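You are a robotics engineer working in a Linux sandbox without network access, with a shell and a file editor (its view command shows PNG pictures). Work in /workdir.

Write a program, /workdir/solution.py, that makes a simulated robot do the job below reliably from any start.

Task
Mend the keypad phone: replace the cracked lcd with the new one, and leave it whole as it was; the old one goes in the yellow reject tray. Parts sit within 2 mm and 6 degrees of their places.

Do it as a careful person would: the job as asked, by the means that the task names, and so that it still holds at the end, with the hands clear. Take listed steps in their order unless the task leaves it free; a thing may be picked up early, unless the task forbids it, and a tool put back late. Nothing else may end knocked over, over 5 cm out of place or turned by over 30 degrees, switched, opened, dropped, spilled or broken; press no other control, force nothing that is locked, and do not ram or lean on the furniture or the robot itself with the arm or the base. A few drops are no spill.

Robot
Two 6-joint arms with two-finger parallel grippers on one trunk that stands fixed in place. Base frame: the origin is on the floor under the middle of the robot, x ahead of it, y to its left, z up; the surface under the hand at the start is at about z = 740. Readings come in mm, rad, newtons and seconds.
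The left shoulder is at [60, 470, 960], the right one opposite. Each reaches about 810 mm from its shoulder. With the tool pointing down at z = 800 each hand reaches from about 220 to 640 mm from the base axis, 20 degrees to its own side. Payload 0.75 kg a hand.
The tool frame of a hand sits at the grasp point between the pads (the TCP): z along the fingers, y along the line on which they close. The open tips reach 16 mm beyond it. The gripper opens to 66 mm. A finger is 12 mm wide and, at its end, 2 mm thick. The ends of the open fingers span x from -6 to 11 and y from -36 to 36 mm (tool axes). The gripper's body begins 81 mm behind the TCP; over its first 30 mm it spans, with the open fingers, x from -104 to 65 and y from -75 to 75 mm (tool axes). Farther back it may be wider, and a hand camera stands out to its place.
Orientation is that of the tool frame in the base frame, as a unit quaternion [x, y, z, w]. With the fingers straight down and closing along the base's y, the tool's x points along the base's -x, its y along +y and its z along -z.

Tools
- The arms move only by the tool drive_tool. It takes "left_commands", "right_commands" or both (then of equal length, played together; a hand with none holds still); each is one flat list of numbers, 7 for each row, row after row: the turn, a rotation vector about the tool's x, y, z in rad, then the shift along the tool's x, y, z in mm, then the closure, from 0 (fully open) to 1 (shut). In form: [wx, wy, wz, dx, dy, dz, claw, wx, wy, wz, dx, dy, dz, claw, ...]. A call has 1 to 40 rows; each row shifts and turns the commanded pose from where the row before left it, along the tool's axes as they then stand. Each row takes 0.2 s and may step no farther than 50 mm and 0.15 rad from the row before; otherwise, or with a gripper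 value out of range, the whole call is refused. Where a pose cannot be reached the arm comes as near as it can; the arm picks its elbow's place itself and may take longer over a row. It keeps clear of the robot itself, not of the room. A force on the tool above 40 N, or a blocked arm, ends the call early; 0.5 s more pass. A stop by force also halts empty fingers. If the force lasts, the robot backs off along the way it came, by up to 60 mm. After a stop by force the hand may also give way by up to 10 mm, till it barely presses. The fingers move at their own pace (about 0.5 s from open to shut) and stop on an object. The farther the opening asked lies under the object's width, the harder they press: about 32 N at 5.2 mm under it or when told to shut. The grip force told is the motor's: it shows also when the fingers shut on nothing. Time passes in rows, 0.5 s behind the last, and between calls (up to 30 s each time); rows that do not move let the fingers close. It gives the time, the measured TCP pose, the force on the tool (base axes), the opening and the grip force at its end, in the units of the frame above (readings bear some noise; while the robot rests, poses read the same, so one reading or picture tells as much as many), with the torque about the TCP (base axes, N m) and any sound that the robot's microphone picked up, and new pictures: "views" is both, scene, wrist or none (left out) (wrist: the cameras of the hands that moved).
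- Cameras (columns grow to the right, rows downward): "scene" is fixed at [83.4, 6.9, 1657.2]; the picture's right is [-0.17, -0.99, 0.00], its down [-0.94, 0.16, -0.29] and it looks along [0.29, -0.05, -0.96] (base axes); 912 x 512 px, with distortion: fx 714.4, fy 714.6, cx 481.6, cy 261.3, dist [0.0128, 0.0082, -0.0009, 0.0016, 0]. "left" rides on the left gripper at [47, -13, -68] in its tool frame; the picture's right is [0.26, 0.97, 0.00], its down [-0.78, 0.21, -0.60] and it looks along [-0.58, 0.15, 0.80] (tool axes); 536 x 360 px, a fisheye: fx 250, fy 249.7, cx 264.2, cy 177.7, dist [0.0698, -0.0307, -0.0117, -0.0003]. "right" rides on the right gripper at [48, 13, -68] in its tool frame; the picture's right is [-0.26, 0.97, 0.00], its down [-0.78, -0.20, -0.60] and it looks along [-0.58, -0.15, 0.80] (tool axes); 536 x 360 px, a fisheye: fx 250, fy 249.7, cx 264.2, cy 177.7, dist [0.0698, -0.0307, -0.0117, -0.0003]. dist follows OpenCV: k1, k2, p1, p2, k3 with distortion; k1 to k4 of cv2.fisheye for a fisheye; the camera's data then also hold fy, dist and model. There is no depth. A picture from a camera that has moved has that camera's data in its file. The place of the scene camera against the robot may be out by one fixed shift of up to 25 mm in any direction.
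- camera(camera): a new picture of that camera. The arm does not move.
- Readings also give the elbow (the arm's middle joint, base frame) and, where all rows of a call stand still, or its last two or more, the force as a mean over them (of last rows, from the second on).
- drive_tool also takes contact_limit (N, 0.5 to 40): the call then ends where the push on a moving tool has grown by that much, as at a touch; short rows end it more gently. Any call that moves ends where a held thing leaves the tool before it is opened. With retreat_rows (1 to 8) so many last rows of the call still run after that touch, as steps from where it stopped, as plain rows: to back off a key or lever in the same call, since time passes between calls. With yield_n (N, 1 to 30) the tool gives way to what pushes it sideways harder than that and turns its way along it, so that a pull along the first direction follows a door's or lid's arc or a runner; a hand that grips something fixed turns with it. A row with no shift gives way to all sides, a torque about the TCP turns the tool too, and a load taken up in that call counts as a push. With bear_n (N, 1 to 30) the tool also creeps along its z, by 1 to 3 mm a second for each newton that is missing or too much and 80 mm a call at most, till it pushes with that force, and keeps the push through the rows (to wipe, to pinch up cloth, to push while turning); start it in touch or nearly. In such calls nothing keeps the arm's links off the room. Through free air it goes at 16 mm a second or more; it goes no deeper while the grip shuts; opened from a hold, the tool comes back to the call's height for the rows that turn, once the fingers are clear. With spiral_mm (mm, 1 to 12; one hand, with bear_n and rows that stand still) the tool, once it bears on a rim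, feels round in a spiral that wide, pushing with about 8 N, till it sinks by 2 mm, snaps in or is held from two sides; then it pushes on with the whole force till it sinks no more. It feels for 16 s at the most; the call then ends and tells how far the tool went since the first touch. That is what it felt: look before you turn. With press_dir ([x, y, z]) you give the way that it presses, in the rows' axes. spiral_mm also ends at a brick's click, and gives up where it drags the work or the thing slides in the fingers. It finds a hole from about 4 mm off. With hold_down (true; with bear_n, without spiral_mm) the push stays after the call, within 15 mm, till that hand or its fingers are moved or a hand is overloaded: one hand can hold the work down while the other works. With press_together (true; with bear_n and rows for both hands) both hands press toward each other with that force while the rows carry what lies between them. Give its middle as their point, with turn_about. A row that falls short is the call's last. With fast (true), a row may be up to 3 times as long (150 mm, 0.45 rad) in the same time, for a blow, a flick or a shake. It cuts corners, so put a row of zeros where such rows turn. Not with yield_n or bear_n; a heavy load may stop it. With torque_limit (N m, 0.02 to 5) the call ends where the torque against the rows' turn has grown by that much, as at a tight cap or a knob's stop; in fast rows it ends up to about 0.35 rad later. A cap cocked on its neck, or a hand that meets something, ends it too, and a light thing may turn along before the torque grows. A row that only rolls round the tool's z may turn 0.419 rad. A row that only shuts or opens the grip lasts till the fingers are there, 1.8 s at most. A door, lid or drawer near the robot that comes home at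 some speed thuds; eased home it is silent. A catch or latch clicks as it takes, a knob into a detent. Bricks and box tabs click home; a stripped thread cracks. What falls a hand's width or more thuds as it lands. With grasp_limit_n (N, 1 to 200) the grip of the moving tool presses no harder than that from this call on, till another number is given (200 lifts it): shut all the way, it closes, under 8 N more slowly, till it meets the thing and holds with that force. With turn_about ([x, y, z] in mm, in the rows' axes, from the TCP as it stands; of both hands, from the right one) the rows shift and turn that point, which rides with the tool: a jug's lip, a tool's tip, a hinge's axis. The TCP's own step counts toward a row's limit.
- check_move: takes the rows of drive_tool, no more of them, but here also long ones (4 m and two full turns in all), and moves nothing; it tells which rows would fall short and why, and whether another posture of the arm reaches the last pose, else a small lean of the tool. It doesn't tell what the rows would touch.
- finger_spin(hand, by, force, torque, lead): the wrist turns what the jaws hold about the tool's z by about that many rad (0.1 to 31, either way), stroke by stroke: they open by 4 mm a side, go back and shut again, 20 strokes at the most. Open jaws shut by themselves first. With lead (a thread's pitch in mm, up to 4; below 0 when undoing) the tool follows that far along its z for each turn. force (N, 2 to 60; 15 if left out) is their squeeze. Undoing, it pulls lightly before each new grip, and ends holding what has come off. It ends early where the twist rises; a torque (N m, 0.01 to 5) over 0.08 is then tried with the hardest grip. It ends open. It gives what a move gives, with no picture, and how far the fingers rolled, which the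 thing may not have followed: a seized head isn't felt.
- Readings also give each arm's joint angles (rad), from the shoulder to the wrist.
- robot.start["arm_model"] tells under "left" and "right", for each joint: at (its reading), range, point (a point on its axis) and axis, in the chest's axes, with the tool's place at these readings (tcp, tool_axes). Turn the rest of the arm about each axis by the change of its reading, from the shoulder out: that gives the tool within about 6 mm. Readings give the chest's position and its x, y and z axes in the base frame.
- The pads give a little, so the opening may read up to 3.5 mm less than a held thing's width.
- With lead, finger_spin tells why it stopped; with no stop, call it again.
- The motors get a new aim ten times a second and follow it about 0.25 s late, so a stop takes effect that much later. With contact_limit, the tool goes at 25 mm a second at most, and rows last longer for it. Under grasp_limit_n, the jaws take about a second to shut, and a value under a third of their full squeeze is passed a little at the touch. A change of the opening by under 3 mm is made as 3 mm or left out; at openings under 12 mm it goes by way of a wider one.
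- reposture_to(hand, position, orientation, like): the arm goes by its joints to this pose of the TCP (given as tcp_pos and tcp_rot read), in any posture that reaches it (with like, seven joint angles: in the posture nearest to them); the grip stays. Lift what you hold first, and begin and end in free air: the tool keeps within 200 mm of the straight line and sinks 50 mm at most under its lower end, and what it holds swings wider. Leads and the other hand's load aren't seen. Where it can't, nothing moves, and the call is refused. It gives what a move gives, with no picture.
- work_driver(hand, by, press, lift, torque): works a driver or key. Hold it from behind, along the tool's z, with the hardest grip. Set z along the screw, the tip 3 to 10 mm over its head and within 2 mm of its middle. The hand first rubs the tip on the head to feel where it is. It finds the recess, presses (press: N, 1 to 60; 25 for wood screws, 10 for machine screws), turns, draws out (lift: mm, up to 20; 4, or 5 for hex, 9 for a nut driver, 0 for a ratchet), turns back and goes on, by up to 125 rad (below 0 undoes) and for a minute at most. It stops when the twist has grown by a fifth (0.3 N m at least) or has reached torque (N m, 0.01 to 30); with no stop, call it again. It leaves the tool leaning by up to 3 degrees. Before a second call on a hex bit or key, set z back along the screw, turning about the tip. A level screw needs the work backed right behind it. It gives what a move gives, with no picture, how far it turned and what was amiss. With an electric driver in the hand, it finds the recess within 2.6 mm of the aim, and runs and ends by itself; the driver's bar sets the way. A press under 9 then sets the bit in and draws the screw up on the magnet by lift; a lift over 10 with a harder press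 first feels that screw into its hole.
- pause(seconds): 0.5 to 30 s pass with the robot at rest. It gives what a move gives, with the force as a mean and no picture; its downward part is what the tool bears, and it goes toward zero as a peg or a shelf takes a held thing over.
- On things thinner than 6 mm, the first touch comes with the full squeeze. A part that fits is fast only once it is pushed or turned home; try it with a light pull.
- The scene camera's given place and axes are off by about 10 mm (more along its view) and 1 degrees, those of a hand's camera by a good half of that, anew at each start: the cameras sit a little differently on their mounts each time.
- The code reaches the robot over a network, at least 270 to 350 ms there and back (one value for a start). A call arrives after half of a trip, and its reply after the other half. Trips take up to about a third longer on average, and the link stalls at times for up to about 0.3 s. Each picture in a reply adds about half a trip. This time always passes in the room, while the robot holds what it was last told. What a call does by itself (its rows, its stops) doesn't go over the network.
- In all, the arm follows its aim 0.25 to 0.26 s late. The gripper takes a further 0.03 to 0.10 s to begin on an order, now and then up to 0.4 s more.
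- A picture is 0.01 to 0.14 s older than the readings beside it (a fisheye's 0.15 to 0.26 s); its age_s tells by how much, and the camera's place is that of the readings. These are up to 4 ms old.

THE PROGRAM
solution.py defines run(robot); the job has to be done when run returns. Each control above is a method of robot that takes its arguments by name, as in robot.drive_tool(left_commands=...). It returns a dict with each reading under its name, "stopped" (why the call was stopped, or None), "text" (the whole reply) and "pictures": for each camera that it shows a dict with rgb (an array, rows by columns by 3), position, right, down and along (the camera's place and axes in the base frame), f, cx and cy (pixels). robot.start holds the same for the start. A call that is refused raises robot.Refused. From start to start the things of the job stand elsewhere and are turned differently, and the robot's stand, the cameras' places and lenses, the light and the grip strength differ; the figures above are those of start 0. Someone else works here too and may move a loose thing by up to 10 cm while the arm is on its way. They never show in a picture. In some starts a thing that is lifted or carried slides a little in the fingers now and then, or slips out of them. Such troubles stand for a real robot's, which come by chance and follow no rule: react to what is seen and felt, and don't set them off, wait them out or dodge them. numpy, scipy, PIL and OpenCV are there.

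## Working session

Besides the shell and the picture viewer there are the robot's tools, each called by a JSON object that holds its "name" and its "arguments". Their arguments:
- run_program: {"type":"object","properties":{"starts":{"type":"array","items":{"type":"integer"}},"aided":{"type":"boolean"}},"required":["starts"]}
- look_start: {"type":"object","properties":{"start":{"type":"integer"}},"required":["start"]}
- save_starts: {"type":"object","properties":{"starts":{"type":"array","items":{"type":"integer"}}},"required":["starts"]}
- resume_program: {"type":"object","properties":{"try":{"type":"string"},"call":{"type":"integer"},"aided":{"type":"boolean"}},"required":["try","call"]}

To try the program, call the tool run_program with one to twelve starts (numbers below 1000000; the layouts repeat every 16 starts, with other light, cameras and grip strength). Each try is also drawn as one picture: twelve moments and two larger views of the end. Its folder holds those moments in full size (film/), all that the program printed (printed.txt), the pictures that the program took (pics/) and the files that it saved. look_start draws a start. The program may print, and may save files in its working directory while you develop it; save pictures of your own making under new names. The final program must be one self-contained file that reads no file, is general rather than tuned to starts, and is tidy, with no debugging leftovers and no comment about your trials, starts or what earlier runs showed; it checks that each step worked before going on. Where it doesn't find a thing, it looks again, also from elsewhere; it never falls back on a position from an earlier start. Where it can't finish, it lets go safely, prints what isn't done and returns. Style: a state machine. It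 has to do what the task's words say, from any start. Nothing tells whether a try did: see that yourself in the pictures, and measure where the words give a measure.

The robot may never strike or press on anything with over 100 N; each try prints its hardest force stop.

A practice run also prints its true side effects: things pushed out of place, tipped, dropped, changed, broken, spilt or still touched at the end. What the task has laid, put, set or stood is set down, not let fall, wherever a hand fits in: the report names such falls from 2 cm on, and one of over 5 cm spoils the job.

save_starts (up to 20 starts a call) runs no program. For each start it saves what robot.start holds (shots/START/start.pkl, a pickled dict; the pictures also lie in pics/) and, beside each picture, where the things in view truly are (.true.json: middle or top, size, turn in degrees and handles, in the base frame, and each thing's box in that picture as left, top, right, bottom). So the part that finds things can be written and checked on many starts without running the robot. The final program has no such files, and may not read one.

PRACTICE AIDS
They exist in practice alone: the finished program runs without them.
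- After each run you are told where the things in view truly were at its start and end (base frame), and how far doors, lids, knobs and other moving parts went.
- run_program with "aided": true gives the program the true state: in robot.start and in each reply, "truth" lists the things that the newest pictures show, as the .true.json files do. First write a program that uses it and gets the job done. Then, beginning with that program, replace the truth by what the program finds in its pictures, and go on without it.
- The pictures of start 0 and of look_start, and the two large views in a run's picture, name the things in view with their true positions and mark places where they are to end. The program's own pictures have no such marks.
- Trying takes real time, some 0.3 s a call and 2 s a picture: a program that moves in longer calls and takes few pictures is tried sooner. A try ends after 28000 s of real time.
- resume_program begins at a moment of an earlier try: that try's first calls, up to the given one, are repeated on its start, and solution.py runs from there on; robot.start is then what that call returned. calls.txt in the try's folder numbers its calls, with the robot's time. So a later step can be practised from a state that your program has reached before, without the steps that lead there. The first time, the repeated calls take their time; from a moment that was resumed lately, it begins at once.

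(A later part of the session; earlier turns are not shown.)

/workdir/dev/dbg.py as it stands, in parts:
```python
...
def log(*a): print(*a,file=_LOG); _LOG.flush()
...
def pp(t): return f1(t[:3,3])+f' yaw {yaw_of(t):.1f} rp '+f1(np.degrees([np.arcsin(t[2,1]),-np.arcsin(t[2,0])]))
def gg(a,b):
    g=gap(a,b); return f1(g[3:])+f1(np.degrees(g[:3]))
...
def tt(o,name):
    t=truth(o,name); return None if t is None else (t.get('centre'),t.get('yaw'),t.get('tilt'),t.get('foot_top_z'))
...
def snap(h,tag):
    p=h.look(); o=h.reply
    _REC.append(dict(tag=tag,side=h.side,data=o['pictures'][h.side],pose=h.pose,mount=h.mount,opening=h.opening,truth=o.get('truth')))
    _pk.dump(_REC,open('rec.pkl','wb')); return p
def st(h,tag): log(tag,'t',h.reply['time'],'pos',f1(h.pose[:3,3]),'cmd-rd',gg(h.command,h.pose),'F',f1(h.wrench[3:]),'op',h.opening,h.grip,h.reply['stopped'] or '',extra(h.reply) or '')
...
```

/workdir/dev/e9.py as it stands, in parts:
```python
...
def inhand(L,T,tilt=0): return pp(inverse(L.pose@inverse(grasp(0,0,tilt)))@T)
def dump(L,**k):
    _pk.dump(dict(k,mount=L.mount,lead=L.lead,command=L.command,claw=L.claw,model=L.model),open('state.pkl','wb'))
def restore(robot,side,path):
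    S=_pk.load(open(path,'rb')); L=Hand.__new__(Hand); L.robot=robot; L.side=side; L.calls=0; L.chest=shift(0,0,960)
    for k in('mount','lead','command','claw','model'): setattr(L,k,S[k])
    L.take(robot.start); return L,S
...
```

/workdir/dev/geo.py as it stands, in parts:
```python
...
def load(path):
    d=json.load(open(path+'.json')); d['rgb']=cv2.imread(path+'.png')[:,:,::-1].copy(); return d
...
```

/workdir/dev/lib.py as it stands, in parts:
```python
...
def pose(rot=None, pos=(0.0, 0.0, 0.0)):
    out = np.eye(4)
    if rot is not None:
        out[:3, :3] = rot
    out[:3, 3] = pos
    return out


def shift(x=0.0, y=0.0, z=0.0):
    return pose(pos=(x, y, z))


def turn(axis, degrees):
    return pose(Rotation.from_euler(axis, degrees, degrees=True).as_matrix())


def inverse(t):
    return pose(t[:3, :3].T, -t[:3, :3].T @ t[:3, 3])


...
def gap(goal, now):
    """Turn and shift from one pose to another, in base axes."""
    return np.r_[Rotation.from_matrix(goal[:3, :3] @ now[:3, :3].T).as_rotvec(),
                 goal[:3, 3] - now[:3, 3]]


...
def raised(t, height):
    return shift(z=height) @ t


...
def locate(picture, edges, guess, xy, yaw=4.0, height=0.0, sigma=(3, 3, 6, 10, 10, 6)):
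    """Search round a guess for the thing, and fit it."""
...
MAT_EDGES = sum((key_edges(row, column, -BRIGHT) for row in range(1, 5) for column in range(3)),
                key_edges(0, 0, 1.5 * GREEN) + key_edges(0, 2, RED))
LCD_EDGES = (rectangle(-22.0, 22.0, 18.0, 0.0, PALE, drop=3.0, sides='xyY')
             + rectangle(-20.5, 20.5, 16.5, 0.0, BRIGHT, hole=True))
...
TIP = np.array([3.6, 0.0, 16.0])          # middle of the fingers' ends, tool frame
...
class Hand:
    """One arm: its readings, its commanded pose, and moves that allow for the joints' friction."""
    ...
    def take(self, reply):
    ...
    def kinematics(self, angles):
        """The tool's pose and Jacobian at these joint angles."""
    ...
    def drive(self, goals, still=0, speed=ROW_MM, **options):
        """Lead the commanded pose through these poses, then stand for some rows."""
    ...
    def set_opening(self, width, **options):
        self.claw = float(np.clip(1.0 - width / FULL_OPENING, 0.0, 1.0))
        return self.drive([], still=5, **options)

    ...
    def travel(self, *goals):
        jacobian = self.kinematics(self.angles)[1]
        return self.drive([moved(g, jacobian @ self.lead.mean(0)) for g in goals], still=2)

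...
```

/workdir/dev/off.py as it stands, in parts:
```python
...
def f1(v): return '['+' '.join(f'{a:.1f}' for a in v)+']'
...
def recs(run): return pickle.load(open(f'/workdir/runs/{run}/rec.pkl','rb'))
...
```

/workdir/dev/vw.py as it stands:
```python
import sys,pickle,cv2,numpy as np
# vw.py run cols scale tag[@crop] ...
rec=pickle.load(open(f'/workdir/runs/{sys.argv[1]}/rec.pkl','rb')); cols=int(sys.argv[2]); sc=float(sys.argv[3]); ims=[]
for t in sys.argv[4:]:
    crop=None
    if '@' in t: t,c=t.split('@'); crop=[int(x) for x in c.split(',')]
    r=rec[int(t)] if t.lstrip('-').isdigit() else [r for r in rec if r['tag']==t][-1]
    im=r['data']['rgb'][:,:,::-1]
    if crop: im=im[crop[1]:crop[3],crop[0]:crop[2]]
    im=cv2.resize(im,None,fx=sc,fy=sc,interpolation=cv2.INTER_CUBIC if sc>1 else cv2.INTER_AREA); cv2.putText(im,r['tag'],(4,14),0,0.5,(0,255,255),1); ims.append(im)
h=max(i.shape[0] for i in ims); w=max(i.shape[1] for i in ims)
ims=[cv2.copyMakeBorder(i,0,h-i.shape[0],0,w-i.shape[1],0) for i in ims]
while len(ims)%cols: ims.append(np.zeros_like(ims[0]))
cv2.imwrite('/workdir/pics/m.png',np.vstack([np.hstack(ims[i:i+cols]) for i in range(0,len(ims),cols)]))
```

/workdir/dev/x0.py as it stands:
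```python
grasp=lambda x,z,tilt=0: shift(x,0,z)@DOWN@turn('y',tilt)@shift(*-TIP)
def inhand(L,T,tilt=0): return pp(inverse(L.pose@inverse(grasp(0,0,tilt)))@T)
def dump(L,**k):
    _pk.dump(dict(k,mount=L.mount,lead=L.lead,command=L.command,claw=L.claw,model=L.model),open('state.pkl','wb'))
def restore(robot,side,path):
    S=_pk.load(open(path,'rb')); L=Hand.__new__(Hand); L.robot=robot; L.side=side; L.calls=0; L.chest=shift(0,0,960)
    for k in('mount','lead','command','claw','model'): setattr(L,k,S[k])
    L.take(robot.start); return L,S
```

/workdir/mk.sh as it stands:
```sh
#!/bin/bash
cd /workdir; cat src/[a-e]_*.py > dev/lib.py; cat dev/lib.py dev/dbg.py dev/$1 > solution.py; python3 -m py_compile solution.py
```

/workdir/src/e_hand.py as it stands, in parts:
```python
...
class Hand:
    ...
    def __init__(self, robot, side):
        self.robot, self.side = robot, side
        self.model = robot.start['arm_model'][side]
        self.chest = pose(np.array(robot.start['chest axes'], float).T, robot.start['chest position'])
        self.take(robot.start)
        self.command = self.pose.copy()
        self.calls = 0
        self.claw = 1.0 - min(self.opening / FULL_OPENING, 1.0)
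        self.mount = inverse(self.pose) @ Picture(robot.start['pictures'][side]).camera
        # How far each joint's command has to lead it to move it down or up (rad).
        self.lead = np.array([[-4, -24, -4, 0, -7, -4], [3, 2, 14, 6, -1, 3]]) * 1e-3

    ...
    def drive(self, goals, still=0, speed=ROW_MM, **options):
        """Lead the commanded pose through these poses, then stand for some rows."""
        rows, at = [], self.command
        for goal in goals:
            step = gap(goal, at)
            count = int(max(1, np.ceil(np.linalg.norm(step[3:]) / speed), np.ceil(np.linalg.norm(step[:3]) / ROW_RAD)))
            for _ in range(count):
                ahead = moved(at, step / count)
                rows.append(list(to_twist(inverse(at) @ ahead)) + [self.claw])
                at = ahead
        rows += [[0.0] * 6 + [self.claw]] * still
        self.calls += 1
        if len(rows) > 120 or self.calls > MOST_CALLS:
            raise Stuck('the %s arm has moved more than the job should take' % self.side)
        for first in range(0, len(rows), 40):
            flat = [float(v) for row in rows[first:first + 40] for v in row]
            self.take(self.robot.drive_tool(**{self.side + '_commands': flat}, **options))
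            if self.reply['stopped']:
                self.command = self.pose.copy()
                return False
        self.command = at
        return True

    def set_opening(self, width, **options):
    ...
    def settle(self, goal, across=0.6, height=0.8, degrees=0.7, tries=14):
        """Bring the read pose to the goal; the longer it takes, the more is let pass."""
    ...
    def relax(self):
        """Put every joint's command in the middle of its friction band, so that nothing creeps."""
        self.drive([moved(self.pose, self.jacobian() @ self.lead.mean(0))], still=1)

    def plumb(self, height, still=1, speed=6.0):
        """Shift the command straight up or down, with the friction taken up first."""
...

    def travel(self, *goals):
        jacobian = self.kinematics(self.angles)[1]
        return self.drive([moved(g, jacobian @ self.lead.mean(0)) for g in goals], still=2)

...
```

{"name": "resume_program", "arguments": {"try": "011_start9", "call": 55, "aided": true}}

```text
start 9: the program ran to its end; ended at 231 s after 82 calls; force stops 0; side effects: none; picture: runs/012_start9/film.png
truly, at the start (base frame, mm): key mat middle [376.0, 53.0, 772.0], turned -90.0 degrees; keypad phone body middle [376.0, 80.0, 764.0], turned -90.0 degrees; new lcd middle [323.0, 258.0, 754.0], turned -74.0 degrees; fascia middle [376.0, 80.0, 770.0], turned -90.0 degrees; cracked lcd middle [376.0, 100.0, 770.0], turned -90.0 degrees; yellow reject tray top [342.0, -118.0, 744.0], turned -74.0 degrees; reject tray middle [342.0, -118.0, 751.0], turned -74.0 degrees; spares board middle [321.0, 265.0, 746.0], turned -74.0 degrees; keypad leaflet middle [676.0, -8.0, 873.0], turned -96.0 degrees; black test plug middle [395.0, -420.0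, 745.0], turned -90.0 degrees
truly, at the end (base frame, mm): key mat middle [472.0, 42.0, 744.0], turned -91.0 degrees; keypad phone body middle [376.0, 80.0, 764.0], turned -90.0 degrees; new lcd middle [323.0, 258.0, 754.0], turned -74.0 degrees; fascia middle [281.0, 78.0, 743.0], turned -90.0 degrees; cracked lcd middle [376.0, 100.0, 770.0], turned -90.0 degrees; yellow reject tray top [342.0, -118.0, 744.0], turned -74.0 degrees; spares board middle [321.0, 265.0, 746.0], turned -74.0 degrees; reject tray middle [342.0, -118.0, 751.0], turned -74.0 degrees; black test plug middle [395.0, -420.0, 745.0], turned -90.0 degrees; black test lead middle [268.0, -470.0, 742.0]; keypad leaflet middle [676.0, -8.0, 873.0], turned -96.0 degrees; black test plug middle [395.0, -520.0, 745.0], turned -90.0 degrees; supply switch middle [536.0, -503.0, 817.0], slid to 0.0 (shut 0.0, open 14.0)
truly, parts that move: supply switch slides from 0 (shut) to 14 (open) mm: 0 at the start, 0 to 0 on the way, 0 at the end
```

```bash
cd /workdir; cat runs/012_start9/log.txt; cd dev; python3 vw.py 012_start9 3 1.5 2@100,0,440,300 3@100,0,440,300 4@100,0,440,300 7@100,0,440,300 8@100,0,440,300 9@100,0,440,300
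```

```text
mat hover 0.94 185 [376.8 53.4 772.3] yaw -92.4 rp [0.7 -0.0] inhand [6.8 0.9 -18.6] yaw 0.2 rp [-0.6 0.5]
mat hover2 0.98 192 [376.9 53.3 772.6] yaw -92.4 rp [0.8 0.2] inhand [0.0 0.9 -7.0] yaw -0.3 rp [-0.1 0.4]
at mat t 128.8 pos [372.2 56.3 783.1] cmd-rd [-6.8 -2.6 -20.0][2.4 1.3 -0.7] F [-3.0 2.8 21.2] op 45.0 0.0  
[4.3 -6.5 0.7][0.0 0.5 -0.8]
([376.0, 53.0, 772.0], -90.0, 0, [768.0, 775.0])
shut t 132.1 pos [375.6 58.1 784.8] cmd-rd [-7.0 -4.6 -2.4][1.7 0.9 0.5] F [7.7 -6.7 1.9] op 34.0 33.2  
([376.0, 54.0, 772.0], -89.0, 1, [768.0, 777.0])
mat held 0.94 162 [376.0 53.9 773.2] yaw -92.0 rp [2.1 -0.6] inhand [7.6 0.2 4.3] yaw 0.6 rp [-0.0 0.2]
pull t 135.4 pos [375.8 56.8 794.3] cmd-rd [-1.7 -10.6 11.6][0.4 -0.4 -0.1] F [5.9 -6.5 -3.3] op 33.8 33.6  
[-0.2 1.3 -9.5][0.7 0.2 -0.6] ([376.0, 52.0, 782.0], -89.0, 2, [777.0, 786.0])
pull t 137.1 pos [374.9 56.3 804.6] cmd-rd [1.0 -12.4 13.6][-0.4 -0.9 -0.2] F [2.1 -2.7 -4.4] op 33.8 33.2  
[0.7 1.8 -19.8][0.8 0.3 -0.6] ([375.0, 52.0, 792.0], -89.0, 2, [787.0, 797.0])
pull t 139.0 pos [375.2 55.8 819.4] cmd-rd [1.8 -13.4 15.0][-0.5 -1.0 0.2] F [0.9 -0.5 -3.8] op 34.0 32.7  
[0.4 2.3 -34.6][1.2 0.7 -0.3] ([376.0, 52.0, 807.0], -89.0, 3, [802.0, 812.0])
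mat up 1.00 172 [376.0 51.1 808.4] yaw -91.7 rp [3.2 -1.7] inhand [7.5 0.2 4.3] yaw 0.5 rp [0.3 0.4]
down t 166.5 pos [460.1 59.4 756.7] cmd-rd [0.3 -6.8 -2.9][1.1 -0.2 0.2] F [-6.5 6.3 5.9] op 33.8 32.3  
[0.5 -1.3 0.1][0.3 -0.2 0.2] ([460.0, 55.0, 744.0], -90.0, 2, [740.0, 749.0])
down t 168.1 pos [463.8 55.6 757.1] cmd-rd [0.6 -7.2 -5.1][0.8 -0.3 0.2] F [-7.1 7.3 9.1] op 33.8 33.4  
[-3.2 2.5 -0.3][1.2 0.9 0.2] ([464.0, 51.0, 745.0], -90.0, 3, [740.0, 750.0])
down t 169.5 pos [467.1 52.2 757.7] cmd-rd [-0.2 -6.3 -7.5][1.0 -0.2 0.4] F [-7.1 6.0 10.9] op 34.0 32.9  
[-6.5 5.9 -0.9][2.2 1.7 0.4] ([467.0, 48.0, 745.0], -90.0, 4, [740.0, 751.0])
down t 171.0 pos [468.5 50.5 757.9] cmd-rd [0.6 -7.0 -9.4][0.9 -0.4 0.3] F [-11.9 11.6 12.3] op 34.0 32.7  
[-7.9 7.6 -1.1][2.7 2.1 0.3] ([469.0, 46.0, 745.0], -90.0, 4, [740.0, 751.0])
down t 172.4 pos [470.7 48.3 757.6] cmd-rd [-0.2 -6.1 -10.9][1.0 -0.3 0.3] F [-11.0 11.1 15.3] op 34.0 32.8  
[-10.1 9.8 -0.8][3.2 2.6 0.3] ([471.0, 44.0, 745.0], -90.0, 4, [740.0, 751.0])
down t 173.9 pos [472.5 46.2 757.9] cmd-rd [-1.2 -4.9 -13.1][1.1 0.0 0.4] F [-4.5 5.0 15.5] op 33.8 32.9  
[-11.9 11.9 -1.1][3.6 3.2 0.4] ([473.0, 41.0, 745.0], -90.0, 5, [740.0, 751.0])
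mat parked 0.99 171 [472.1 42.0 746.9] yaw -93.4 rp [5.6 -2.2] inhand [7.7 0.2 3.8] yaw 0.1 rp [-0.3 2.5]
mat parked2 1.00 196 [472.8 41.8 744.3] yaw -93.2 rp [0.8 -0.3] inhand [8.1 1.7 -18.2] yaw 0.3 rp [-4.5 4.0]
([472.0, 42.0, 744.0], -91.0, 0, [740.0, 747.0])
lcd hover 0.86 107 [376.3 107.3 770.9] yaw -92.2 rp [0.9 1.4] inhand [7.7 2.5 -2.0] yaw 0.7 rp [0.3 -0.1]
lcd hover2 0.86 107 [376.4 107.5 771.3] yaw -92.4 rp [0.7 1.2] inhand [0.7 2.4 -2.0] yaw 0.3 rp [-0.0 -0.5]
down t 213.9 pos [371.8 104.7 786.7] cmd-rd [-7.9 0.5 -11.2][2.7 1.3 0.3] F [5.8 -5.6 11.6] op 43.0 0.4  
[4.2 -1.3 -2.9][-0.1 -0.3 0.5] ([376.0, 100.0, 770.0], -90.0, 0, [767.0, 773.0])
down t 215.4 pos [371.9 104.8 786.4] cmd-rd [-9.7 2.3 -15.8][3.0 1.7 0.3] F [3.0 -3.7 17.1] op 42.8 0.1  
[4.1 -1.4 -2.6][0.2 -0.1 0.5] ([376.0, 100.0, 770.0], -90.0, 0, [767.0, 773.0])
down t 216.8 pos [371.9 104.9 786.2] cmd-rd [-10.4 3.0 -19.0][3.6 2.0 0.3] F [2.3 -3.7 20.2] op 42.5 0.1  
[4.1 -1.5 -2.4][0.6 0.2 0.5] ([376.0, 100.0, 770.0], -90.0, 0, [767.0, 773.0])
down t 218.3 pos [372.3 105.0 786.2] cmd-rd [-11.9 4.2 -23.7][3.7 2.2 0.1] F [1.2 -0.8 27.8] op 42.2 0.0  
[3.7 -1.6 -2.4][0.8 0.4 0.4] ([376.0, 100.0, 770.0], -90.0, 0, [767.0, 773.0])
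down t 219.8 pos [372.5 105.0 786.1] cmd-rd [-12.6 4.8 -26.3][3.7 2.4 0.1] F [-2.3 2.8 30.9] op 42.0 0.0  
[3.5 -1.6 -2.3][0.8 0.6 0.3] ([376.0, 100.0, 770.0], -90.0, 0, [767.0, 773.0])
relaxed t 221.1 pos [371.9 105.0 786.6] cmd-rd [-3.9 -4.6 -0.7][1.5 0.3 -0.2] F [3.4 -5.0 6.3] op 42.8 0.1  
[4.1 -1.6 -2.8][0.9 0.5 0.6]
shut t 223.3 pos [369.9 107.3 787.1] cmd-rd [-1.9 -6.9 -1.2][1.2 0.1 0.1] F [-0.6 0.4 2.0] op 0.0 25.3  ['heard: pop']
([376.0, 100.0, 770.0], -90.0, 0, [767.0, 772.0])
lcd held 0.78 53 [376.9 107.5 771.5] yaw -91.8 rp [-2.5 2.0] inhand [3.4 6.6 0.4] yaw 1.2 rp [-3.8 1.2]
pull t 226.5 pos [368.6 108.8 787.6] cmd-rd [2.0 -11.4 12.2][-0.1 -1.0 0.1] F [-1.8 1.4 -3.3] op 0.0 25.1  
[1.3 -1.5 -0.5][-0.5 -0.5 0.1] ([376.0, 100.0, 770.0], -90.0, 0, [767.0, 772.0])
pull t 227.9 pos [369.5 108.0 792.2] cmd-rd [0.3 -9.6 11.1][0.6 -0.4 0.1] F [3.8 -4.9 -4.6] op 0.0 25.6  
[0.4 -0.7 -5.1][-0.2 -0.2 -0.0] ([376.0, 100.0, 770.0], -90.0, 0, [767.0, 772.0])
pull t 229.6 pos [368.3 109.2 800.1] cmd-rd [1.6 -10.9 11.6][0.2 -0.6 0.1] F [2.0 -3.5 -4.2] op 0.0 24.9  
[1.6 -1.9 -13.0][-0.5 -0.3 -0.0] ([376.0, 100.0, 770.0], -90.0, 0, [767.0, 772.0])
lcd up 0.67 48 [373.3 109.2 781.1] yaw -94.2 rp [-1.0 -3.0] inhand [3.6 4.6 -3.4] yaw -1.0 rp [-1.9 -4.2]
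```

View /workdir/pics/m.png

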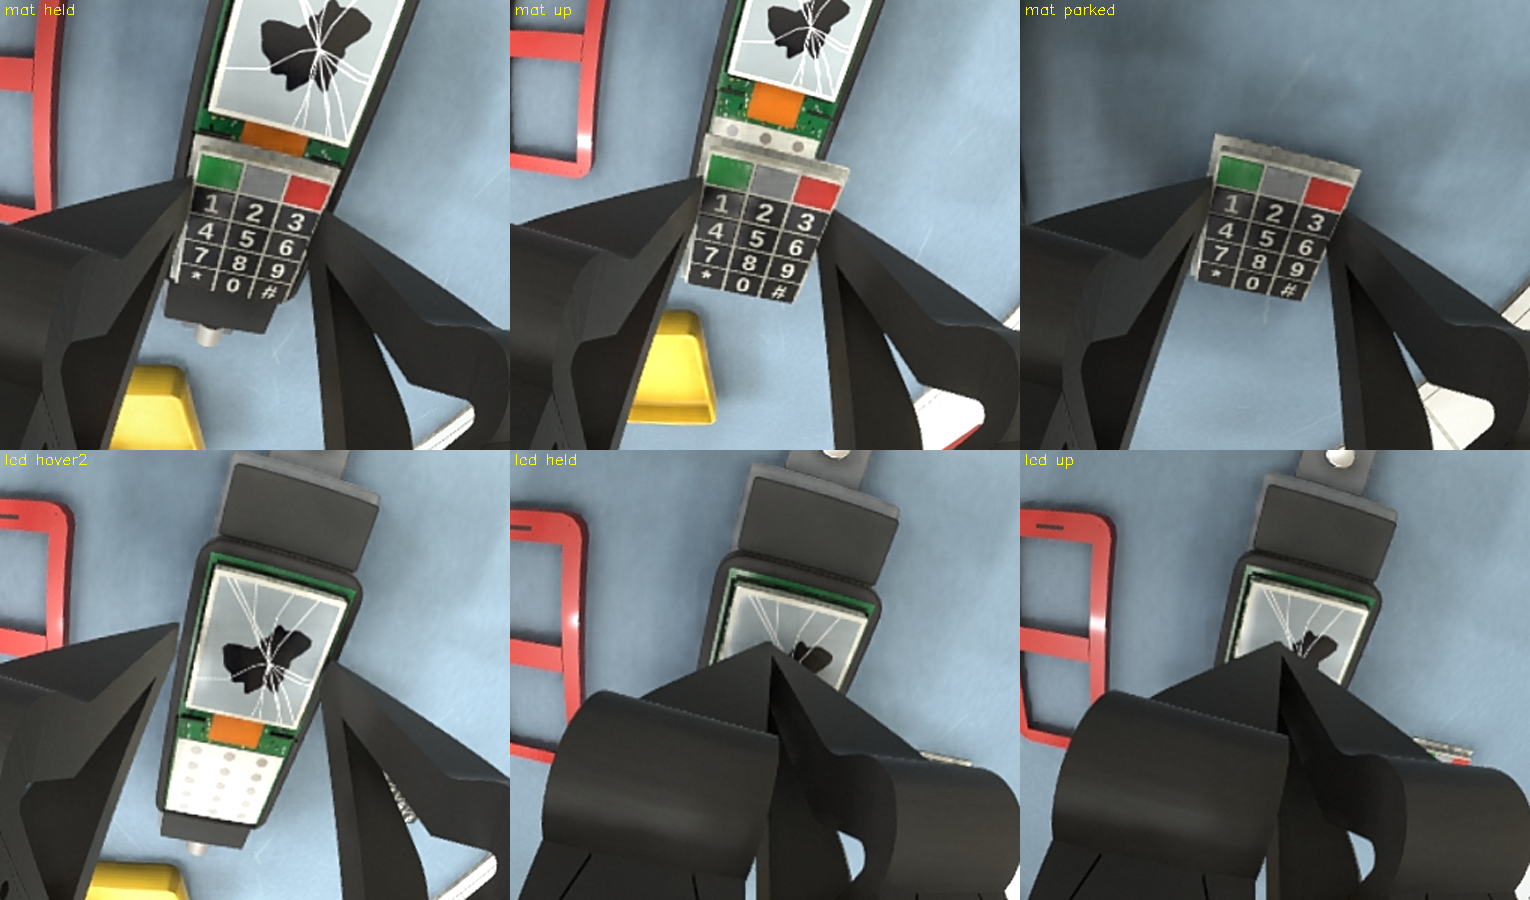

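```bash
cd /workdir; cat runs/011_start9/log.txt; cut -c1-260 runs/011_start9/calls.txt | tail -32; ls runs/012_start9; head -8 runs/012_start9/calls.txt | cut -c1-400
```

```text
mount 1.0 140 [49.7 -14.0 -76.6] yaw 75.2 rp [-36.6 -0.0]
fascia 1.0 264 [377.1 80.7 772.1] yaw -92.3 rp [1.1 0.9]
at grasp 3 t 25.5 pos [376.0 77.2 782.0] cmd-rd [0.8 -1.1 3.9][-0.7 -0.3 0.0] F [-2.6 2.3 0.0] op 58.0 0.0  
[0.8 -0.3 -0.4][-0.1 -0.1 -0.0]
pull t 29.2 pos [376.7 76.9 784.2] cmd-rd [2.8 -4.3 14.8][-1.4 -0.9 0.0] F [1.7 -1.9 -5.0] op 48.8 33.4  ['heard: pop']
[-0.4 0.3 -2.1][0.0 0.0 0.0] ([376.0, 79.0, 773.0], -90.0, 0, [769.0, 776.0])
pull t 30.9 pos [376.7 76.4 793.8] cmd-rd [3.3 -4.4 13.7][-1.4 -0.9 0.0] F [1.6 -1.0 -4.5] op 48.8 33.2  
[-0.4 0.8 -11.7][0.1 0.1 0.0] ([377.0, 79.0, 782.0], -90.0, 0, [779.0, 786.0])
down t 41.0 pos [281.8 76.4 760.2] cmd-rd [-4.4 1.8 -4.6][0.5 0.5 -0.3] F [0.7 -1.9 1.7] op 48.8 32.8  
[-0.5 0.8 -5.1][0.3 0.3 -0.2] ([281.0, 79.0, 749.0], -90.0, 0, [745.0, 752.0])
down t 42.4 pos [281.0 76.5 758.0] cmd-rd [-3.4 1.3 -4.4][0.4 0.4 -0.1] F [0.6 0.4 2.5] op 48.8 33.8  
[0.3 0.7 -2.9][0.3 0.3 0.0] ([281.0, 79.0, 747.0], -90.0, 0, [743.0, 750.0])
down t 43.9 pos [281.1 76.7 755.9] cmd-rd [-3.4 0.8 -4.3][0.3 0.4 -0.1] F [1.3 0.3 2.3] op 48.8 32.3  
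[0.2 0.5 -0.8][0.3 0.3 0.0] ([281.0, 79.0, 744.0], -90.0, 0, [741.0, 748.0])
down t 45.3 pos [280.9 76.7 754.9] cmd-rd [-3.1 0.7 -5.3][0.3 0.4 -0.1] F [0.1 0.7 5.9] op 48.8 32.7  
[0.4 0.5 0.2][0.3 0.3 0.0] ([281.0, 79.0, 744.0], -90.0, 0, [740.0, 747.0])
down t 46.8 pos [280.9 76.7 754.8] cmd-rd [-3.1 0.7 -7.2][0.3 0.4 -0.1] F [-1.8 3.6 10.7] op 48.8 32.9  
[0.4 0.5 0.3][0.3 0.3 0.0] ([281.0, 79.0, 743.0], -90.0, 0, [740.0, 747.0])
down t 48.3 pos [281.0 76.6 754.8] cmd-rd [-3.2 0.8 -9.2][0.3 0.4 -0.1] F [-3.0 6.1 15.4] op 48.8 33.4  
[0.3 0.6 0.3][0.3 0.3 0.0] ([281.0, 79.0, 743.0], -90.0, 0, [740.0, 747.0])
down t 49.7 pos [281.2 76.3 754.5] cmd-rd [-3.4 1.1 -10.9][0.4 0.5 -0.2] F [-4.0 8.0 17.5] op 48.8 33.1  
[0.1 0.9 0.6][0.4 0.4 -0.1] ([281.0, 79.0, 743.0], -90.0, 0, [740.0, 747.0])
([281.0, 78.0, 743.0], -90.0, 0, [740.0, 747.0])
24 43.9 s drive_tool
25 45.3 s drive_tool
26 46.8 s drive_tool
27 48.3 s drive_tool
28 49.7 s drive_tool
29 51.0 s drive_tool
30 52.1 s drive_tool
31 54.4 s drive_tool
32 56.8 s drive_tool
33 57.8 s drive_tool
34 60.0 s drive_tool
35 62.5 s drive_tool
36 63.9 s drive_tool
37 64.9 s drive_tool
38 66.8 s drive_tool
39 67.8 s drive_tool
40 69.7 s drive_tool
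41 70.8 s drive_tool
42 73.0 s drive_tool
43 74.0 s drive_tool
44 75.2 s drive_tool
45 76.3 s drive_tool
46 78.1 s drive_tool
47 79.2 s drive_tool
48 82.2 s drive_tool
49 83.3 s drive_tool
50 85.6 s drive_tool
51 89.6 s drive_tool
52 90.7 s drive_tool
53 92.5 s drive_tool
54 93.7 s drive_tool
55 97.9 s drive_tool
calls.txt
film
film.png
log.txt
pics
printed.txt
rec.pkl
solution.py
state.pkl
1 3.1 s drive_tool
2 8.0 s drive_tool
3 10.1 s drive_tool
4 11.1 s drive_tool
5 13.3 s drive_tool
6 14.4 s drive_tool
7 15.8 s drive_tool
8 17.9 s drive_tool
```

```bash
cd /workdir/dev; cat > t10.py <<'E'
from off import *
R=recs('011_start9'); S=pickle.load(open('/workdir/runs/011_start9/state.pkl','rb')); W=S['W']
DOWN=pose(np.diag([-1.,1.,-1.]))
grasp=lambda x,z,tilt=0: shift(x,0,z)@DOWN@turn('y',tilt)@shift(*-TIP)
G=[W@grasp(*a) for a in [(0,30,0),(-25,12,0),(25,12,0),(0,15,25),(25,12,30),(-25,12,30),(-20,14,-25)]]+[W@shift(x,10,0)@turn('z',90)@grasp(0,22,-25) for x in(25,-25)]
for r,g in zip(R[-9:],G):
    d=gap(g,r['pose']); print(r['tag'],f1(d[3:]),f1(np.degrees(d[:3])))
print(S['lead']*1e3)
print(pickle.load(open('/workdir/runs/012_start9/state.pkl','rb'))['lead']*1e3)
E
python3 t10.py
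```

```text
open0 [0.1 -2.1 -5.3] [0.4 0.3 -0.0]
open1 [1.0 0.1 3.0] [-0.1 -0.2 -0.0]
open2 [2.0 -1.4 -5.1] [0.4 0.3 0.2]
open3 [-0.1 -0.8 -4.9] [0.5 0.3 0.0]
open4 [-0.9 -6.6 -5.7] [1.9 0.2 -0.1]
open5 [-0.5 -8.1 5.6] [1.0 -0.6 -0.0]
open6 [0.9 -6.1 3.8] [1.0 -0.4 0.3]
side0 [-0.7 -9.7 -5.5] [1.5 0.2 -0.1]
side1 [-0.0 -8.1 4.0] [0.9 -0.2 0.1]
[[ -4.   -24.    -3.86  -2.86  -2.83  -4.  ]
 [  5.99   3.7    8.83   5.48  -1.77   3.  ]]
[[ 13.66   0.37 -45.   -18.09  30.39   1.  ]
 [ 22.4   29.48 -11.17  -7.87  43.76  30.7 ]]
```

```bash
cd /workdir/dev; cat > t11.py <<'E'
from off import *
s=pickle.load(open('/workdir/shots/9/start.pkl','rb'))
for side in('left','right'):
    m=s['arm_model'][side]
    for k in m: print(side,k,m[k])
class Rb: start=s
L=Hand(Rb,'left')
def ik(h,T,q):
    for i in range(60):
        t,J=h.kinematics(q); e=gap(T,t); Wt=np.array([200,200,200,1,1,1.])
        A=J*Wt[:,None]; d=np.linalg.solve(A.T@A+25*np.eye(6),A.T@(e*Wt)); q=q+d*min(1,0.3/np.abs(d).max())
    return q,e
R=recs('011_start9'); S=pickle.load(open('/workdir/runs/011_start9/state.pkl','rb')); W=S['W']
DOWN=pose(np.diag([-1.,1.,-1.]))
grasp=lambda x,z,tilt=0: shift(x,0,z)@DOWN@turn('y',tilt)@shift(*-TIP)
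G=[W@grasp(*a) for a in [(0,30,0),(-25,12,0),(25,12,0),(0,15,25),(25,12,30),(-25,12,30),(-20,14,-25)]]+[W@shift(x,10,0)@turn('z',90)@grasp(0,22,-25) for x in(25,-25)]
q=L.angles
for r,g in zip(R[-9:],G):
    q,e=ik(L,g,q); print(r['tag'],q,e)
E
python3 t11.py
```

```text
left at [0.68644, 0.03264, 0.0, 1.53589, -0.00175, 1.5893, 0.68417]
left range [[-3.05433, 3.05433], [-1.81514, 1.22173], [0.0, 0.0], [0.03491, 3.10669], [-3.05433, 3.05433], [-1.8326, 2.19911], [-3.05433, 3.05433]]
left point [[60.0, 470.0, -48.0], [60.0, 470.0, 0.0], [60.0, 470.0, 0.0], [113.6, 426.1, 297.9], [268.3, 299.3, 298.4], [345.6, 235.9, 298.6], [344.4, 237.2, 193.9]]
left axis [[0.0, 0.0, -1.0], [0.6338, 0.7735, 0.0], [0.0, 0.0, 0.0], [0.6338, 0.7735, 0.0], [-0.7735, 0.6338, -0.0024], [0.6338, 0.7735, 0.0018], [0.0114, -0.0117, 0.9999]]
left slides [False, False, False, False, False, False, False]
left tcp [343.4, 238.3, 98.9]
left tool_axes [[-0.9999, 0.0015, 0.0106], [0.0016, 0.9999, 0.0117], [-0.0106, 0.0117, -0.9999]]
right at [0.97896, 0.62081, 0.0, 1.0006, 0.00227, 1.53659, 0.97389]
right range [[-3.05433, 3.05433], [-1.81514, 1.22173], [0.0, 0.0], [0.03491, 3.10669], [-3.05433, 3.05433], [-1.8326, 2.19911], [-3.05433, 3.05433]]
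right point [[60.0, -470.0, -48.1], [60.0, -470.0, 0.0], [60.0, -470.0, 0.0], [184.4, -285.0, 209.4], [295.8, -119.2, 199.3], [351.5, -36.3, 194.2], [350.3, -37.6, 89.5]]
right axis [[0.0, 0.0, 1.0], [-0.83, 0.5578, 0.0], [0.0, 0.0, 0.0], [-0.83, 0.5578, 0.0], [0.5571, 0.8289, -0.0505], [-0.8299, 0.5579, 0.0023], [-0.0111, -0.0123, -0.9999]]
right slides [False, False, False, False, False, False, False]
right tcp [349.4, -38.8, -5.5]
right tool_axes [[-0.9999, -0.0042, 0.0103], [-0.0043, 0.9999, -0.0122], [-0.0103, -0.0123, -0.9999]]
open0 [ 0.9   0.69  1.35 -0.03  1.1  -0.69] [ 0.  0. -0.  0.  0.  0.]
open1 [ 0.87  0.66  1.47 -0.03  1.01 -0.73] [ 0.  0. -0. -0. -0. -0.]
open2 [ 0.93  0.78  1.24 -0.03  1.12 -0.66] [-0. -0.  0.  0. -0.  0.]
open3 [ 1.    1.03  0.82 -0.27  1.66 -0.58] [ 0. -0.  0.  0.  0. -0.]
open4 [ 1.04  1.36  0.2  -0.32  2.02 -0.64] [ 0.01  0.   -0.    5.36 -7.33  0.37]
open5 [ 1.    1.02  0.89 -0.32  1.67 -0.57] [ 0. -0. -0. -0. -0.  0.]
open6 [ 0.73  0.54  1.77  0.56  0.61 -1.31] [ 0. -0. -0.  0. -0.  0.]
side0 [ 1.06  0.66  1.53 -0.56  0.8   1.38] [ 0.  0.  0.  0.  0. -0.]
side1 [ 1.    0.55  1.74 -0.61  0.69  1.4 ] [ 0.  0. -0. -0. -0.  0.]
```

```bash
cd /workdir; cat > dev/e10b.py <<'E'
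def resync(L,T=None):
    T=L.pose if T is None else T
    L.take(L.robot.reposture_to(hand=L.side,position=[float(v) for v in T[:3,3]],orientation=[float(v) for v in Rotation.from_matrix(T[:3,:3]).as_quat()],like=[float(v) for v in L.reply[L.side+'_joint angles']]))
    L.command=T.copy()
def run(robot):
    L,S=restore(robot,'left','/workdir/runs/011_start9/state.pkl'); W=S['W']
    st(L,'start'); resync(L); st(L,'resync'); log(L.reply['text']); log(sorted(L.reply))
    for d in (10,-10,10,-10): L.drive([raised(L.command,d)],still=2); st(L,'z%d'%d)
    L.travel(raised(W@grasp(0,0),60)); st(L,'a')
    L.travel(W@grasp(60,50,30)); st(L,'far'); log(L.reply['text']); log(sorted(L.reply))
    L.travel(raised(W@grasp(0,0),60)); st(L,'back')
    resync(L,raised(W@grasp(0,0),60)); st(L,'resync')
    for d in (10,-10,10,-10): L.drive([raised(L.command,d)],still=2); st(L,'z%d'%d)
    L.travel(W@grasp(0,6)); L.set_opening(20); st(L,'low')
    L.drive([raised(L.command,-30)],contact_limit=12.0); st(L,'touch'); log(L.reply['text'])
    L.drive([],still=2); st(L,'still')
    for d in (10,10,-10,10): L.drive([raised(L.command,d)],still=2); st(L,'z%d'%d)
E
cat dev/x0.py dev/e10b.py > dev/e10.py; ./mk.sh e10.py
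```

```text
(no output)
```

{"name": "resume_program", "arguments": {"try": "011_start9", "call": 55}}

```text
start 9: the program ran to its end; ended at 130 s after 21 calls; force stops 0; side effects: none; picture: runs/013_start9/film.png
truly, at the start (base frame, mm): key mat middle [376.0, 53.0, 772.0], turned -90.0 degrees; keypad phone body middle [376.0, 80.0, 764.0], turned -90.0 degrees; new lcd middle [323.0, 258.0, 754.0], turned -74.0 degrees; fascia middle [376.0, 80.0, 770.0], turned -90.0 degrees; cracked lcd middle [376.0, 100.0, 770.0], turned -90.0 degrees; yellow reject tray top [342.0, -118.0, 744.0], turned -74.0 degrees; reject tray middle [342.0, -118.0, 751.0], turned -74.0 degrees; spares board middle [321.0, 265.0, 746.0], turned -74.0 degrees; keypad leaflet middle [676.0, -8.0, 873.0], turned -96.0 degrees; black test plug middle [395.0, -420.0, 745.0], turned -90.0 degrees
truly, at the end (base frame, mm): key mat middle [376.0, 53.0, 772.0], turned -90.0 degrees; keypad phone body middle [376.0, 80.0, 764.0], turned -90.0 degrees; new lcd middle [323.0, 258.0, 754.0], turned -74.0 degrees; fascia middle [281.0, 78.0, 743.0], turned -90.0 degrees; cracked lcd middle [376.0, 100.0, 770.0], turned -90.0 degrees; yellow reject tray top [342.0, -118.0, 744.0], turned -74.0 degrees; spares board middle [321.0, 265.0, 746.0], turned -74.0 degrees; reject tray middle [342.0, -118.0, 751.0], turned -74.0 degrees; black test plug middle [395.0, -420.0, 745.0], turned -90.0 degrees; keypad leaflet middle [676.0, -8.0, 873.0], turned -96.0 degrees; black test lead middle [268.0, -470.0, 742.0]; black test plug middle [395.0, -520.0, 745.0], turned -90.0 degrees; supply switch middle [536.0, -503.0, 817.0], slid to 0.0 (shut 0.0, open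 14.0)
truly, parts that move: supply switch slides from 0 (shut) to 14 (open) mm: 0 at the start, 0 to 0 on the way, 0 at the end
```

```bash
cd /workdir; cat runs/013_start9/log.txt
```

```text
start t 97.9 pos [375.7 85.4 833.3] cmd-rd [0.9 -9.9 -1.1][0.9 0.1 0.2] F [-5.2 6.7 0.8] op 65.8 0.1  
resync t 99.0 pos [375.2 85.9 830.2] cmd-rd [0.5 -0.5 3.1][-0.3 -0.3 -0.0] F [-0.1 -0.4 2.5] op 65.8 0.1  
time: 99.0
left_tcp_pos: [375.2, 85.9, 830.2]
left_tcp_rot: [0.723, 0.691, 0.006, 0.009]
left_contact_force: [-0.1, -0.4, 2.5]
left_ft_torque: [-0.02, -0.01, 0.01]
left_opening: 65.8
left_finger_force: 0.1
left_joint angles: [0.888, 0.635, 0.0, 1.405, -0.016, 1.084, -0.721]
left_elbow: [202.1, 293.9, 1166.0]
right_tcp_pos: [300.7, -301.5, 1005.3]
right_tcp_rot: [0.001, 1.0, 0.012, 0.003]
right_contact_force: [0.7, 1.2, -0.5]
right_ft_torque: [0.0, 0.01, -0.02]
right_opening: 66.0
right_finger_force: 0.1
right_joint angles: [0.6, -0.208, 0.0, 1.983, 0.017, 1.349, 0.597]
right_elbow: [56.8, -471.8, 1265.9]
chest position: [-0.2, -0.0, 960.1]
chest axes: [[1.0, 0.0, 0.0], [0.0, 1.0, 0.0], [0.0, 0.0, 1.0]]
['chest axes', 'chest position', 'left_contact_force', 'left_elbow', 'left_finger_force', 'left_ft_torque', 'left_joint angles', 'left_opening', 'left_tcp_pos', 'left_tcp_rot', 'pictures', 'right_contact_force', 'right_elbow', 'right_finger_force', 'right_ft_torque', 'right_joint angles', 'right_opening', 'right_tcp_pos', 'right_tcp_rot', 'stopped', 'text', 'time']
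z10 t 100.4 pos [372.6 89.3 830.1] cmd-rd [3.1 -3.9 13.2][-1.3 -1.1 -0.0] F [1.0 -1.3 -1.6] op 65.8 0.0  
z-10 t 101.8 pos [374.6 86.4 829.9] cmd-rd [1.1 -1.0 3.4][-0.4 -0.4 -0.0] F [0.2 -0.6 2.1] op 65.8 0.0  
z10 t 103.3 pos [372.5 89.2 829.7] cmd-rd [3.2 -3.8 13.6][-1.3 -1.1 -0.0] F [0.5 -1.1 -1.0] op 65.8 0.0  
z-10 t 104.7 pos [374.2 86.9 829.0] cmd-rd [1.5 -1.5 4.3][-0.6 -0.6 -0.0] F [1.0 -1.3 2.1] op 65.8 0.1  
a t 106.2 pos [372.8 81.0 844.7] cmd-rd [3.9 -5.4 7.7][-0.8 -1.0 -0.1] F [-6.2 6.6 0.1] op 65.8 0.0  
far t 108.1 pos [371.6 30.0 832.5] cmd-rd [1.4 -22.4 5.0][6.9 -0.9 -0.1] F [-4.8 7.4 1.4] op 65.8 0.0  ['left hand out of reach, approached as far as the arm can: row 4 (row 4: joint 2 at its end (1 is at the shoulder); short by 5.0 mm and 0.035 rad)']
time: 108.1
left_tcp_pos: [371.6, 30.0, 832.5]
left_tcp_rot: [0.704, 0.68, 0.151, -0.136]
left_contact_force: [-4.8, 7.4, 1.4]
left_ft_torque: [-0.14, 0.01, -0.02]
left_opening: 65.8
left_finger_force: 0.0
left_joint angles: [1.038, 1.234, 0.0, 0.293, -0.246, 1.946, -0.621]
left_elbow: [214.2, 208.8, 1002.8]
left hand out of reach, approached as far as the arm can: row 4 (row 4: joint 2 at its end (1 is at the shoulder); short by 5.0 mm and 0.035 rad)
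right_tcp_pos: [300.7, -301.5, 1005.4]
right_tcp_rot: [0.001, 1.0, 0.012, 0.003]
right_contact_force: [-0.3, -0.3, 0.7]
right_ft_torque: [-0.01, 0.0, 0.01]
right_opening: 66.0
right_finger_force: 0.1
right_joint angles: [0.6, -0.208, 0.0, 1.983, 0.017, 1.349, 0.597]
right_elbow: [56.8, -471.8, 1265.9]
left joints allow a turn about the tool's z of: [2.443, -3.665]
chest position: [-0.2, -0.0, 960.1]
chest axes: [[1.0, 0.0, 0.0], [0.0, 1.0, 0.0], [0.0, 0.0, 1.0]]
['chest axes', 'chest position', 'left hand out of reach, approached as far as the arm can', "left joints allow a turn about the tool's z of", 'left_contact_force', 'left_elbow', 'left_finger_force', 'left_ft_torque', 'left_joint angles', 'left_opening', 'left_tcp_pos', 'left_tcp_rot', 'pictures', 'right_contact_force', 'right_elbow', 'right_finger_force', 'right_ft_torque', 'right_joint angles', 'right_opening', 'right_tcp_pos', 'right_tcp_rot', 'stopped', 'text', 'time']
back t 110.4 pos [375.8 98.4 830.5] cmd-rd [0.9 -23.1 22.2][6.2 -1.4 0.3] F [6.5 -7.2 -2.5] op 65.8 0.1  
resync t 111.8 pos [372.9 80.6 840.8] cmd-rd [3.8 -3.8 7.3][-0.8 -0.8 0.1] F [-4.9 7.8 1.6] op 65.8 0.1  
z10 t 113.2 pos [371.9 82.5 842.6] cmd-rd [4.8 -5.7 15.5][-1.6 -1.3 0.1] F [-2.2 2.7 -1.9] op 65.8 0.0  
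z-10 t 114.6 pos [373.9 80.1 841.7] cmd-rd [2.8 -3.3 6.4][-0.9 -0.7 0.1] F [-2.8 3.2 2.9] op 65.8 0.0  
z10 t 116.1 pos [373.1 81.3 843.5] cmd-rd [3.6 -4.5 14.6][-1.4 -1.2 0.1] F [-3.8 3.6 -1.6] op 65.8 0.0  
z-10 t 117.6 pos [375.6 78.1 843.5] cmd-rd [1.1 -1.3 4.6][-0.5 -0.4 0.1] F [0.6 -1.2 1.7] op 65.8 0.0  
low t 121.3 pos [376.0 77.0 793.8] cmd-rd [0.5 -1.4 4.7][-0.3 -0.3 -0.1] F [-1.0 1.1 2.0] op 20.5 0.2  
touch t 123.0 pos [376.4 76.9 789.6] cmd-rd [0.0 0.0 0.0][0.0 0.0 0.0] F [-3.9 3.7 0.8] op 20.5 0.2 stopped in row 1 (left hand): the force on the tool changed by as much as was asked; the commanded pose now lies on the row's line, as far along as the tool got ["stopped in row 1 (left hand): the force on the tool changed by as much as was asked; the commanded pose now lies on the row's line, as far along as the tool got"]
time: 123.0
left_tcp_pos: [376.4, 76.9, 789.6]
left_tcp_rot: [0.721, 0.693, 0.011, 0.003]
left_contact_force: [-3.9, 3.7, 0.8]
left_ft_torque: [-0.1, -0.1, -0.02]
left_opening: 20.5
left_finger_force: 0.2
left_joint angles: [0.902, 0.737, 0.0, 1.368, -0.026, 1.031, -0.698]
left_elbow: [211.9, 276.9, 1142.1]
right_tcp_pos: [300.7, -301.5, 1005.4]
right_tcp_rot: [0.001, 1.0, 0.012, 0.003]
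right_contact_force: [0.9, -0.1, 0.0]
right_ft_torque: [-0.01, 0.04, -0.01]
right_opening: 66.0
right_finger_force: 0.0
right_joint angles: [0.6, -0.208, 0.0, 1.983, 0.017, 1.349, 0.597]
right_elbow: [56.8, -471.8, 1265.9]
left joints allow a turn about the tool's z of: [2.269, -3.665]
chest position: [-0.2, -0.0, 960.1]
chest axes: [[1.0, 0.0, 0.0], [0.0, 1.0, 0.0], [0.0, 0.0, 1.0]]
stopped in row 1 (left hand): the force on the tool changed by as much as was asked; the commanded pose now lies on the row's line, as far along as the tool got
still t 124.3 pos [376.4 76.8 789.8] cmd-rd [0.0 0.1 -0.2][0.0 0.0 0.0] F [-2.5 3.8 -0.4] op 20.5 0.0  
z10 t 125.7 pos [374.3 79.6 790.0] cmd-rd [2.1 -2.7 9.6][-0.7 -0.7 -0.0] F [2.2 -1.7 -2.8] op 20.5 0.0  
z10 t 127.2 pos [373.2 80.9 796.9] cmd-rd [3.2 -4.0 12.7][-1.2 -0.9 -0.0] F [0.7 0.2 -5.0] op 20.5 0.1  
z-10 t 128.6 pos [375.6 77.9 797.2] cmd-rd [0.8 -1.0 2.4][-0.3 -0.3 -0.0] F [-0.2 -0.1 -0.5] op 20.5 0.1  
z10 t 130.1 pos [373.6 80.2 797.7] cmd-rd [2.8 -3.3 11.9][-1.1 -0.9 0.1] F [1.1 -1.6 -2.9] op 20.5 0.1  
```

```bash
cd /workdir; python3 - <<'E'
s=open('src/e_hand.py').read()
s=s.replace("""        self.calls = 0
        self.claw""","""        self.calls = 0
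        self.adrift = False
        self.claw""")
s=s.replace("""            if self.reply['stopped']:
                self.command = self.pose.copy()
                return False
        self.command = at
        return True
""","""            if self.reply['stopped'] or 'out of reach' in self.reply['text']:
                self.command, self.adrift = self.pose.copy(), True
                return False
        self.command = at
        return True

    def anchor(self):
        \"\"\"In free air: make the commanded pose known again, after a call that was cut short.\"\"\"
        self.command, self.adrift = self.pose.copy(), False
        self.take(self.robot.reposture_to(
            hand=self.side, position=self.pose[:3, 3].tolist(),
            orientation=Rotation.from_matrix(self.pose[:3, :3]).as_quat().tolist(),
            like=[float(a) for a in self.reply[self.side + '_joint angles']]))
""")
s=s.replace("""    def travel(self, *goals):""","""    def touch_down(self, expected, beyond=3.0):
        \"\"\"Go straight down till the hand is held up, near an expected height; tell whether it was.\"\"\"
        self.plumb(min(expected + 1.0 - self.pose[2, 3], -1.0))
        heights = [self.pose[2, 3]]
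        while heights[-1] > expected - beyond and len(heights) < 12:
            self.drive([raised(self.command, -1.3)], still=1)
            heights.append(self.pose[2, 3])
            if len(heights) > 2 and heights[-3] - heights[-1] < 0.7:
                return True
        return False

    def travel(self, *goals):""")
open('src/e_hand.py','w').write(s)
E
sed -i 's/L.calls=0;/L.calls=0; L.adrift=False;/' dev/x0.py
cat >> dev/x0.py <<'E'
def see(L,tag,E,T,xy=4,**k):
    p=snap(L,tag); f=locate(p,E,T,xy,**k); log(tag,'%.2f %d'%(f.share,f.count),pp(f.pose),'inhand',inhand(L,f.pose)); return f.pose
E
cat > dev/e9b.py <<'E'
def run(robot):
    L,S=restore(robot,'left','/workdir/runs/011_start9/state.pkl'); W=S['W']; L.anchor()
    M=W@shift(27,0,1); C=W@shift(-27,0,-2)
    L.travel(M@grasp(0,12)); L.set_opening(46)
    M=see(L,'mat hover',MAT_EDGES,M); G=M@grasp(0,-4.5)
    L.settle(raised(G,7)); M=see(L,'mat hover2',MAT_EDGES,M); log(L.touch_down(G[2,3]-1.5)); st(L,'at mat'); log(gg(G,L.pose)); L.relax(); st(L,'relaxed'); log(gg(G,L.pose))
    log(tt(L.reply,'key mat'))
    L.set_opening(0); st(L,'shut'); log(tt(L.reply,'key mat')); G=L.pose.copy(); M1=see(L,'mat held',MAT_EDGES,M)
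    H=inverse(L.pose)@M1
    for d in(2,3,8):
        L.plumb(d); st(L,'pull'); log(gg(G,L.pose),tt(L.reply,'key mat'))
    see(L,'mat up',MAT_EDGES,L.pose@H)
    P=shift(85,0,-28)@G
    L.travel(raised(G,30),raised(P,50),raised(P,12)); L.settle(raised(P,6))
    log(L.touch_down(P[2,3])); st(L,'down'); log(gg(P,L.pose),tt(L.reply,'key mat'))
    L.relax(); MP=see(L,'mat parked',MAT_EDGES,L.pose@H); L.set_opening(46); L.plumb(20); MP=see(L,'mat parked2',MAT_EDGES,MP); log(tt(L.reply,'key mat'))
    L.travel(raised(P,60),C@grasp(0,25),C@grasp(0,12)); L.set_opening(43)
    C=see(L,'lcd hover',LCD_EDGES,C); G=C@grasp(0,-3)
    L.settle(raised(G,6)); C=see(L,'lcd hover2',LCD_EDGES,C)
    log(L.touch_down(G[2,3])); st(L,'down'); log(gg(G,L.pose),tt(L.reply,'cracked lcd'))
    L.relax(); st(L,'relaxed'); log(gg(G,L.pose))
    L.set_opening(0); st(L,'shut'); log(tt(L.reply,'cracked lcd')); G=L.pose.copy(); C1=see(L,'lcd held',LCD_EDGES,C)
    H=inverse(L.pose)@C1
    for d in(2,3,8):
        L.plumb(d); st(L,'pull'); log(gg(G,L.pose),tt(L.reply,'cracked lcd'))
    see(L,'lcd up',LCD_EDGES,L.pose@H)
    dump(L,W=W,M=M,MP=MP,C=C,H=H,G=G)
E
cat dev/x0.py dev/e9b.py > dev/e9.py; ./mk.sh e9.py
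```

```text
(no output)
```

{"name": "resume_program", "arguments": {"try": "011_start9", "call": 55, "aided": true}}

```text
start 9: the program ran to its end; ended at 194 s after 60 calls; force stops 0; side effects: none; picture: runs/014_start9/film.png
truly, at the start (base frame, mm): key mat middle [376.0, 53.0, 772.0], turned -90.0 degrees; keypad phone body middle [376.0, 80.0, 764.0], turned -90.0 degrees; new lcd middle [323.0, 258.0, 754.0], turned -74.0 degrees; fascia middle [376.0, 80.0, 770.0], turned -90.0 degrees; cracked lcd middle [376.0, 100.0, 770.0], turned -90.0 degrees; yellow reject tray top [342.0, -118.0, 744.0], turned -74.0 degrees; reject tray middle [342.0, -118.0, 751.0], turned -74.0 degrees; spares board middle [321.0, 265.0, 746.0], turned -74.0 degrees; keypad leaflet middle [676.0, -8.0, 873.0], turned -96.0 degrees; black test plug middle [395.0, -420.0, 745.0], turned -90.0 degrees
truly, at the end (base frame, mm): key mat middle [462.0, 53.0, 754.0], turned -90.0 degrees; keypad phone body middle [462.0, 80.0, 746.0], turned -90.0 degrees; new lcd middle [323.0, 258.0, 754.0], turned -74.0 degrees; fascia middle [281.0, 78.0, 743.0], turned -90.0 degrees; cracked lcd middle [462.0, 100.0, 752.0], turned -90.0 degrees; yellow reject tray top [342.0, -118.0, 744.0], turned -74.0 degrees; spares board middle [321.0, 265.0, 746.0], turned -74.0 degrees; reject tray middle [342.0, -118.0, 751.0], turned -74.0 degrees; black test plug middle [395.0, -420.0, 745.0], turned -90.0 degrees; black test lead middle [268.0, -470.0, 742.0]; keypad leaflet middle [676.0, -8.0, 873.0], turned -96.0 degrees; black test plug middle [395.0, -520.0, 745.0], turned -90.0 degrees; supply switch middle [536.0, -503.0, 817.0], slid to 0.0 (shut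 0.0, open 14.0)
truly, parts that move: supply switch slides from 0 (shut) to 14 (open) mm: 0 at the start, 0 to 0 on the way, 0 at the end
```

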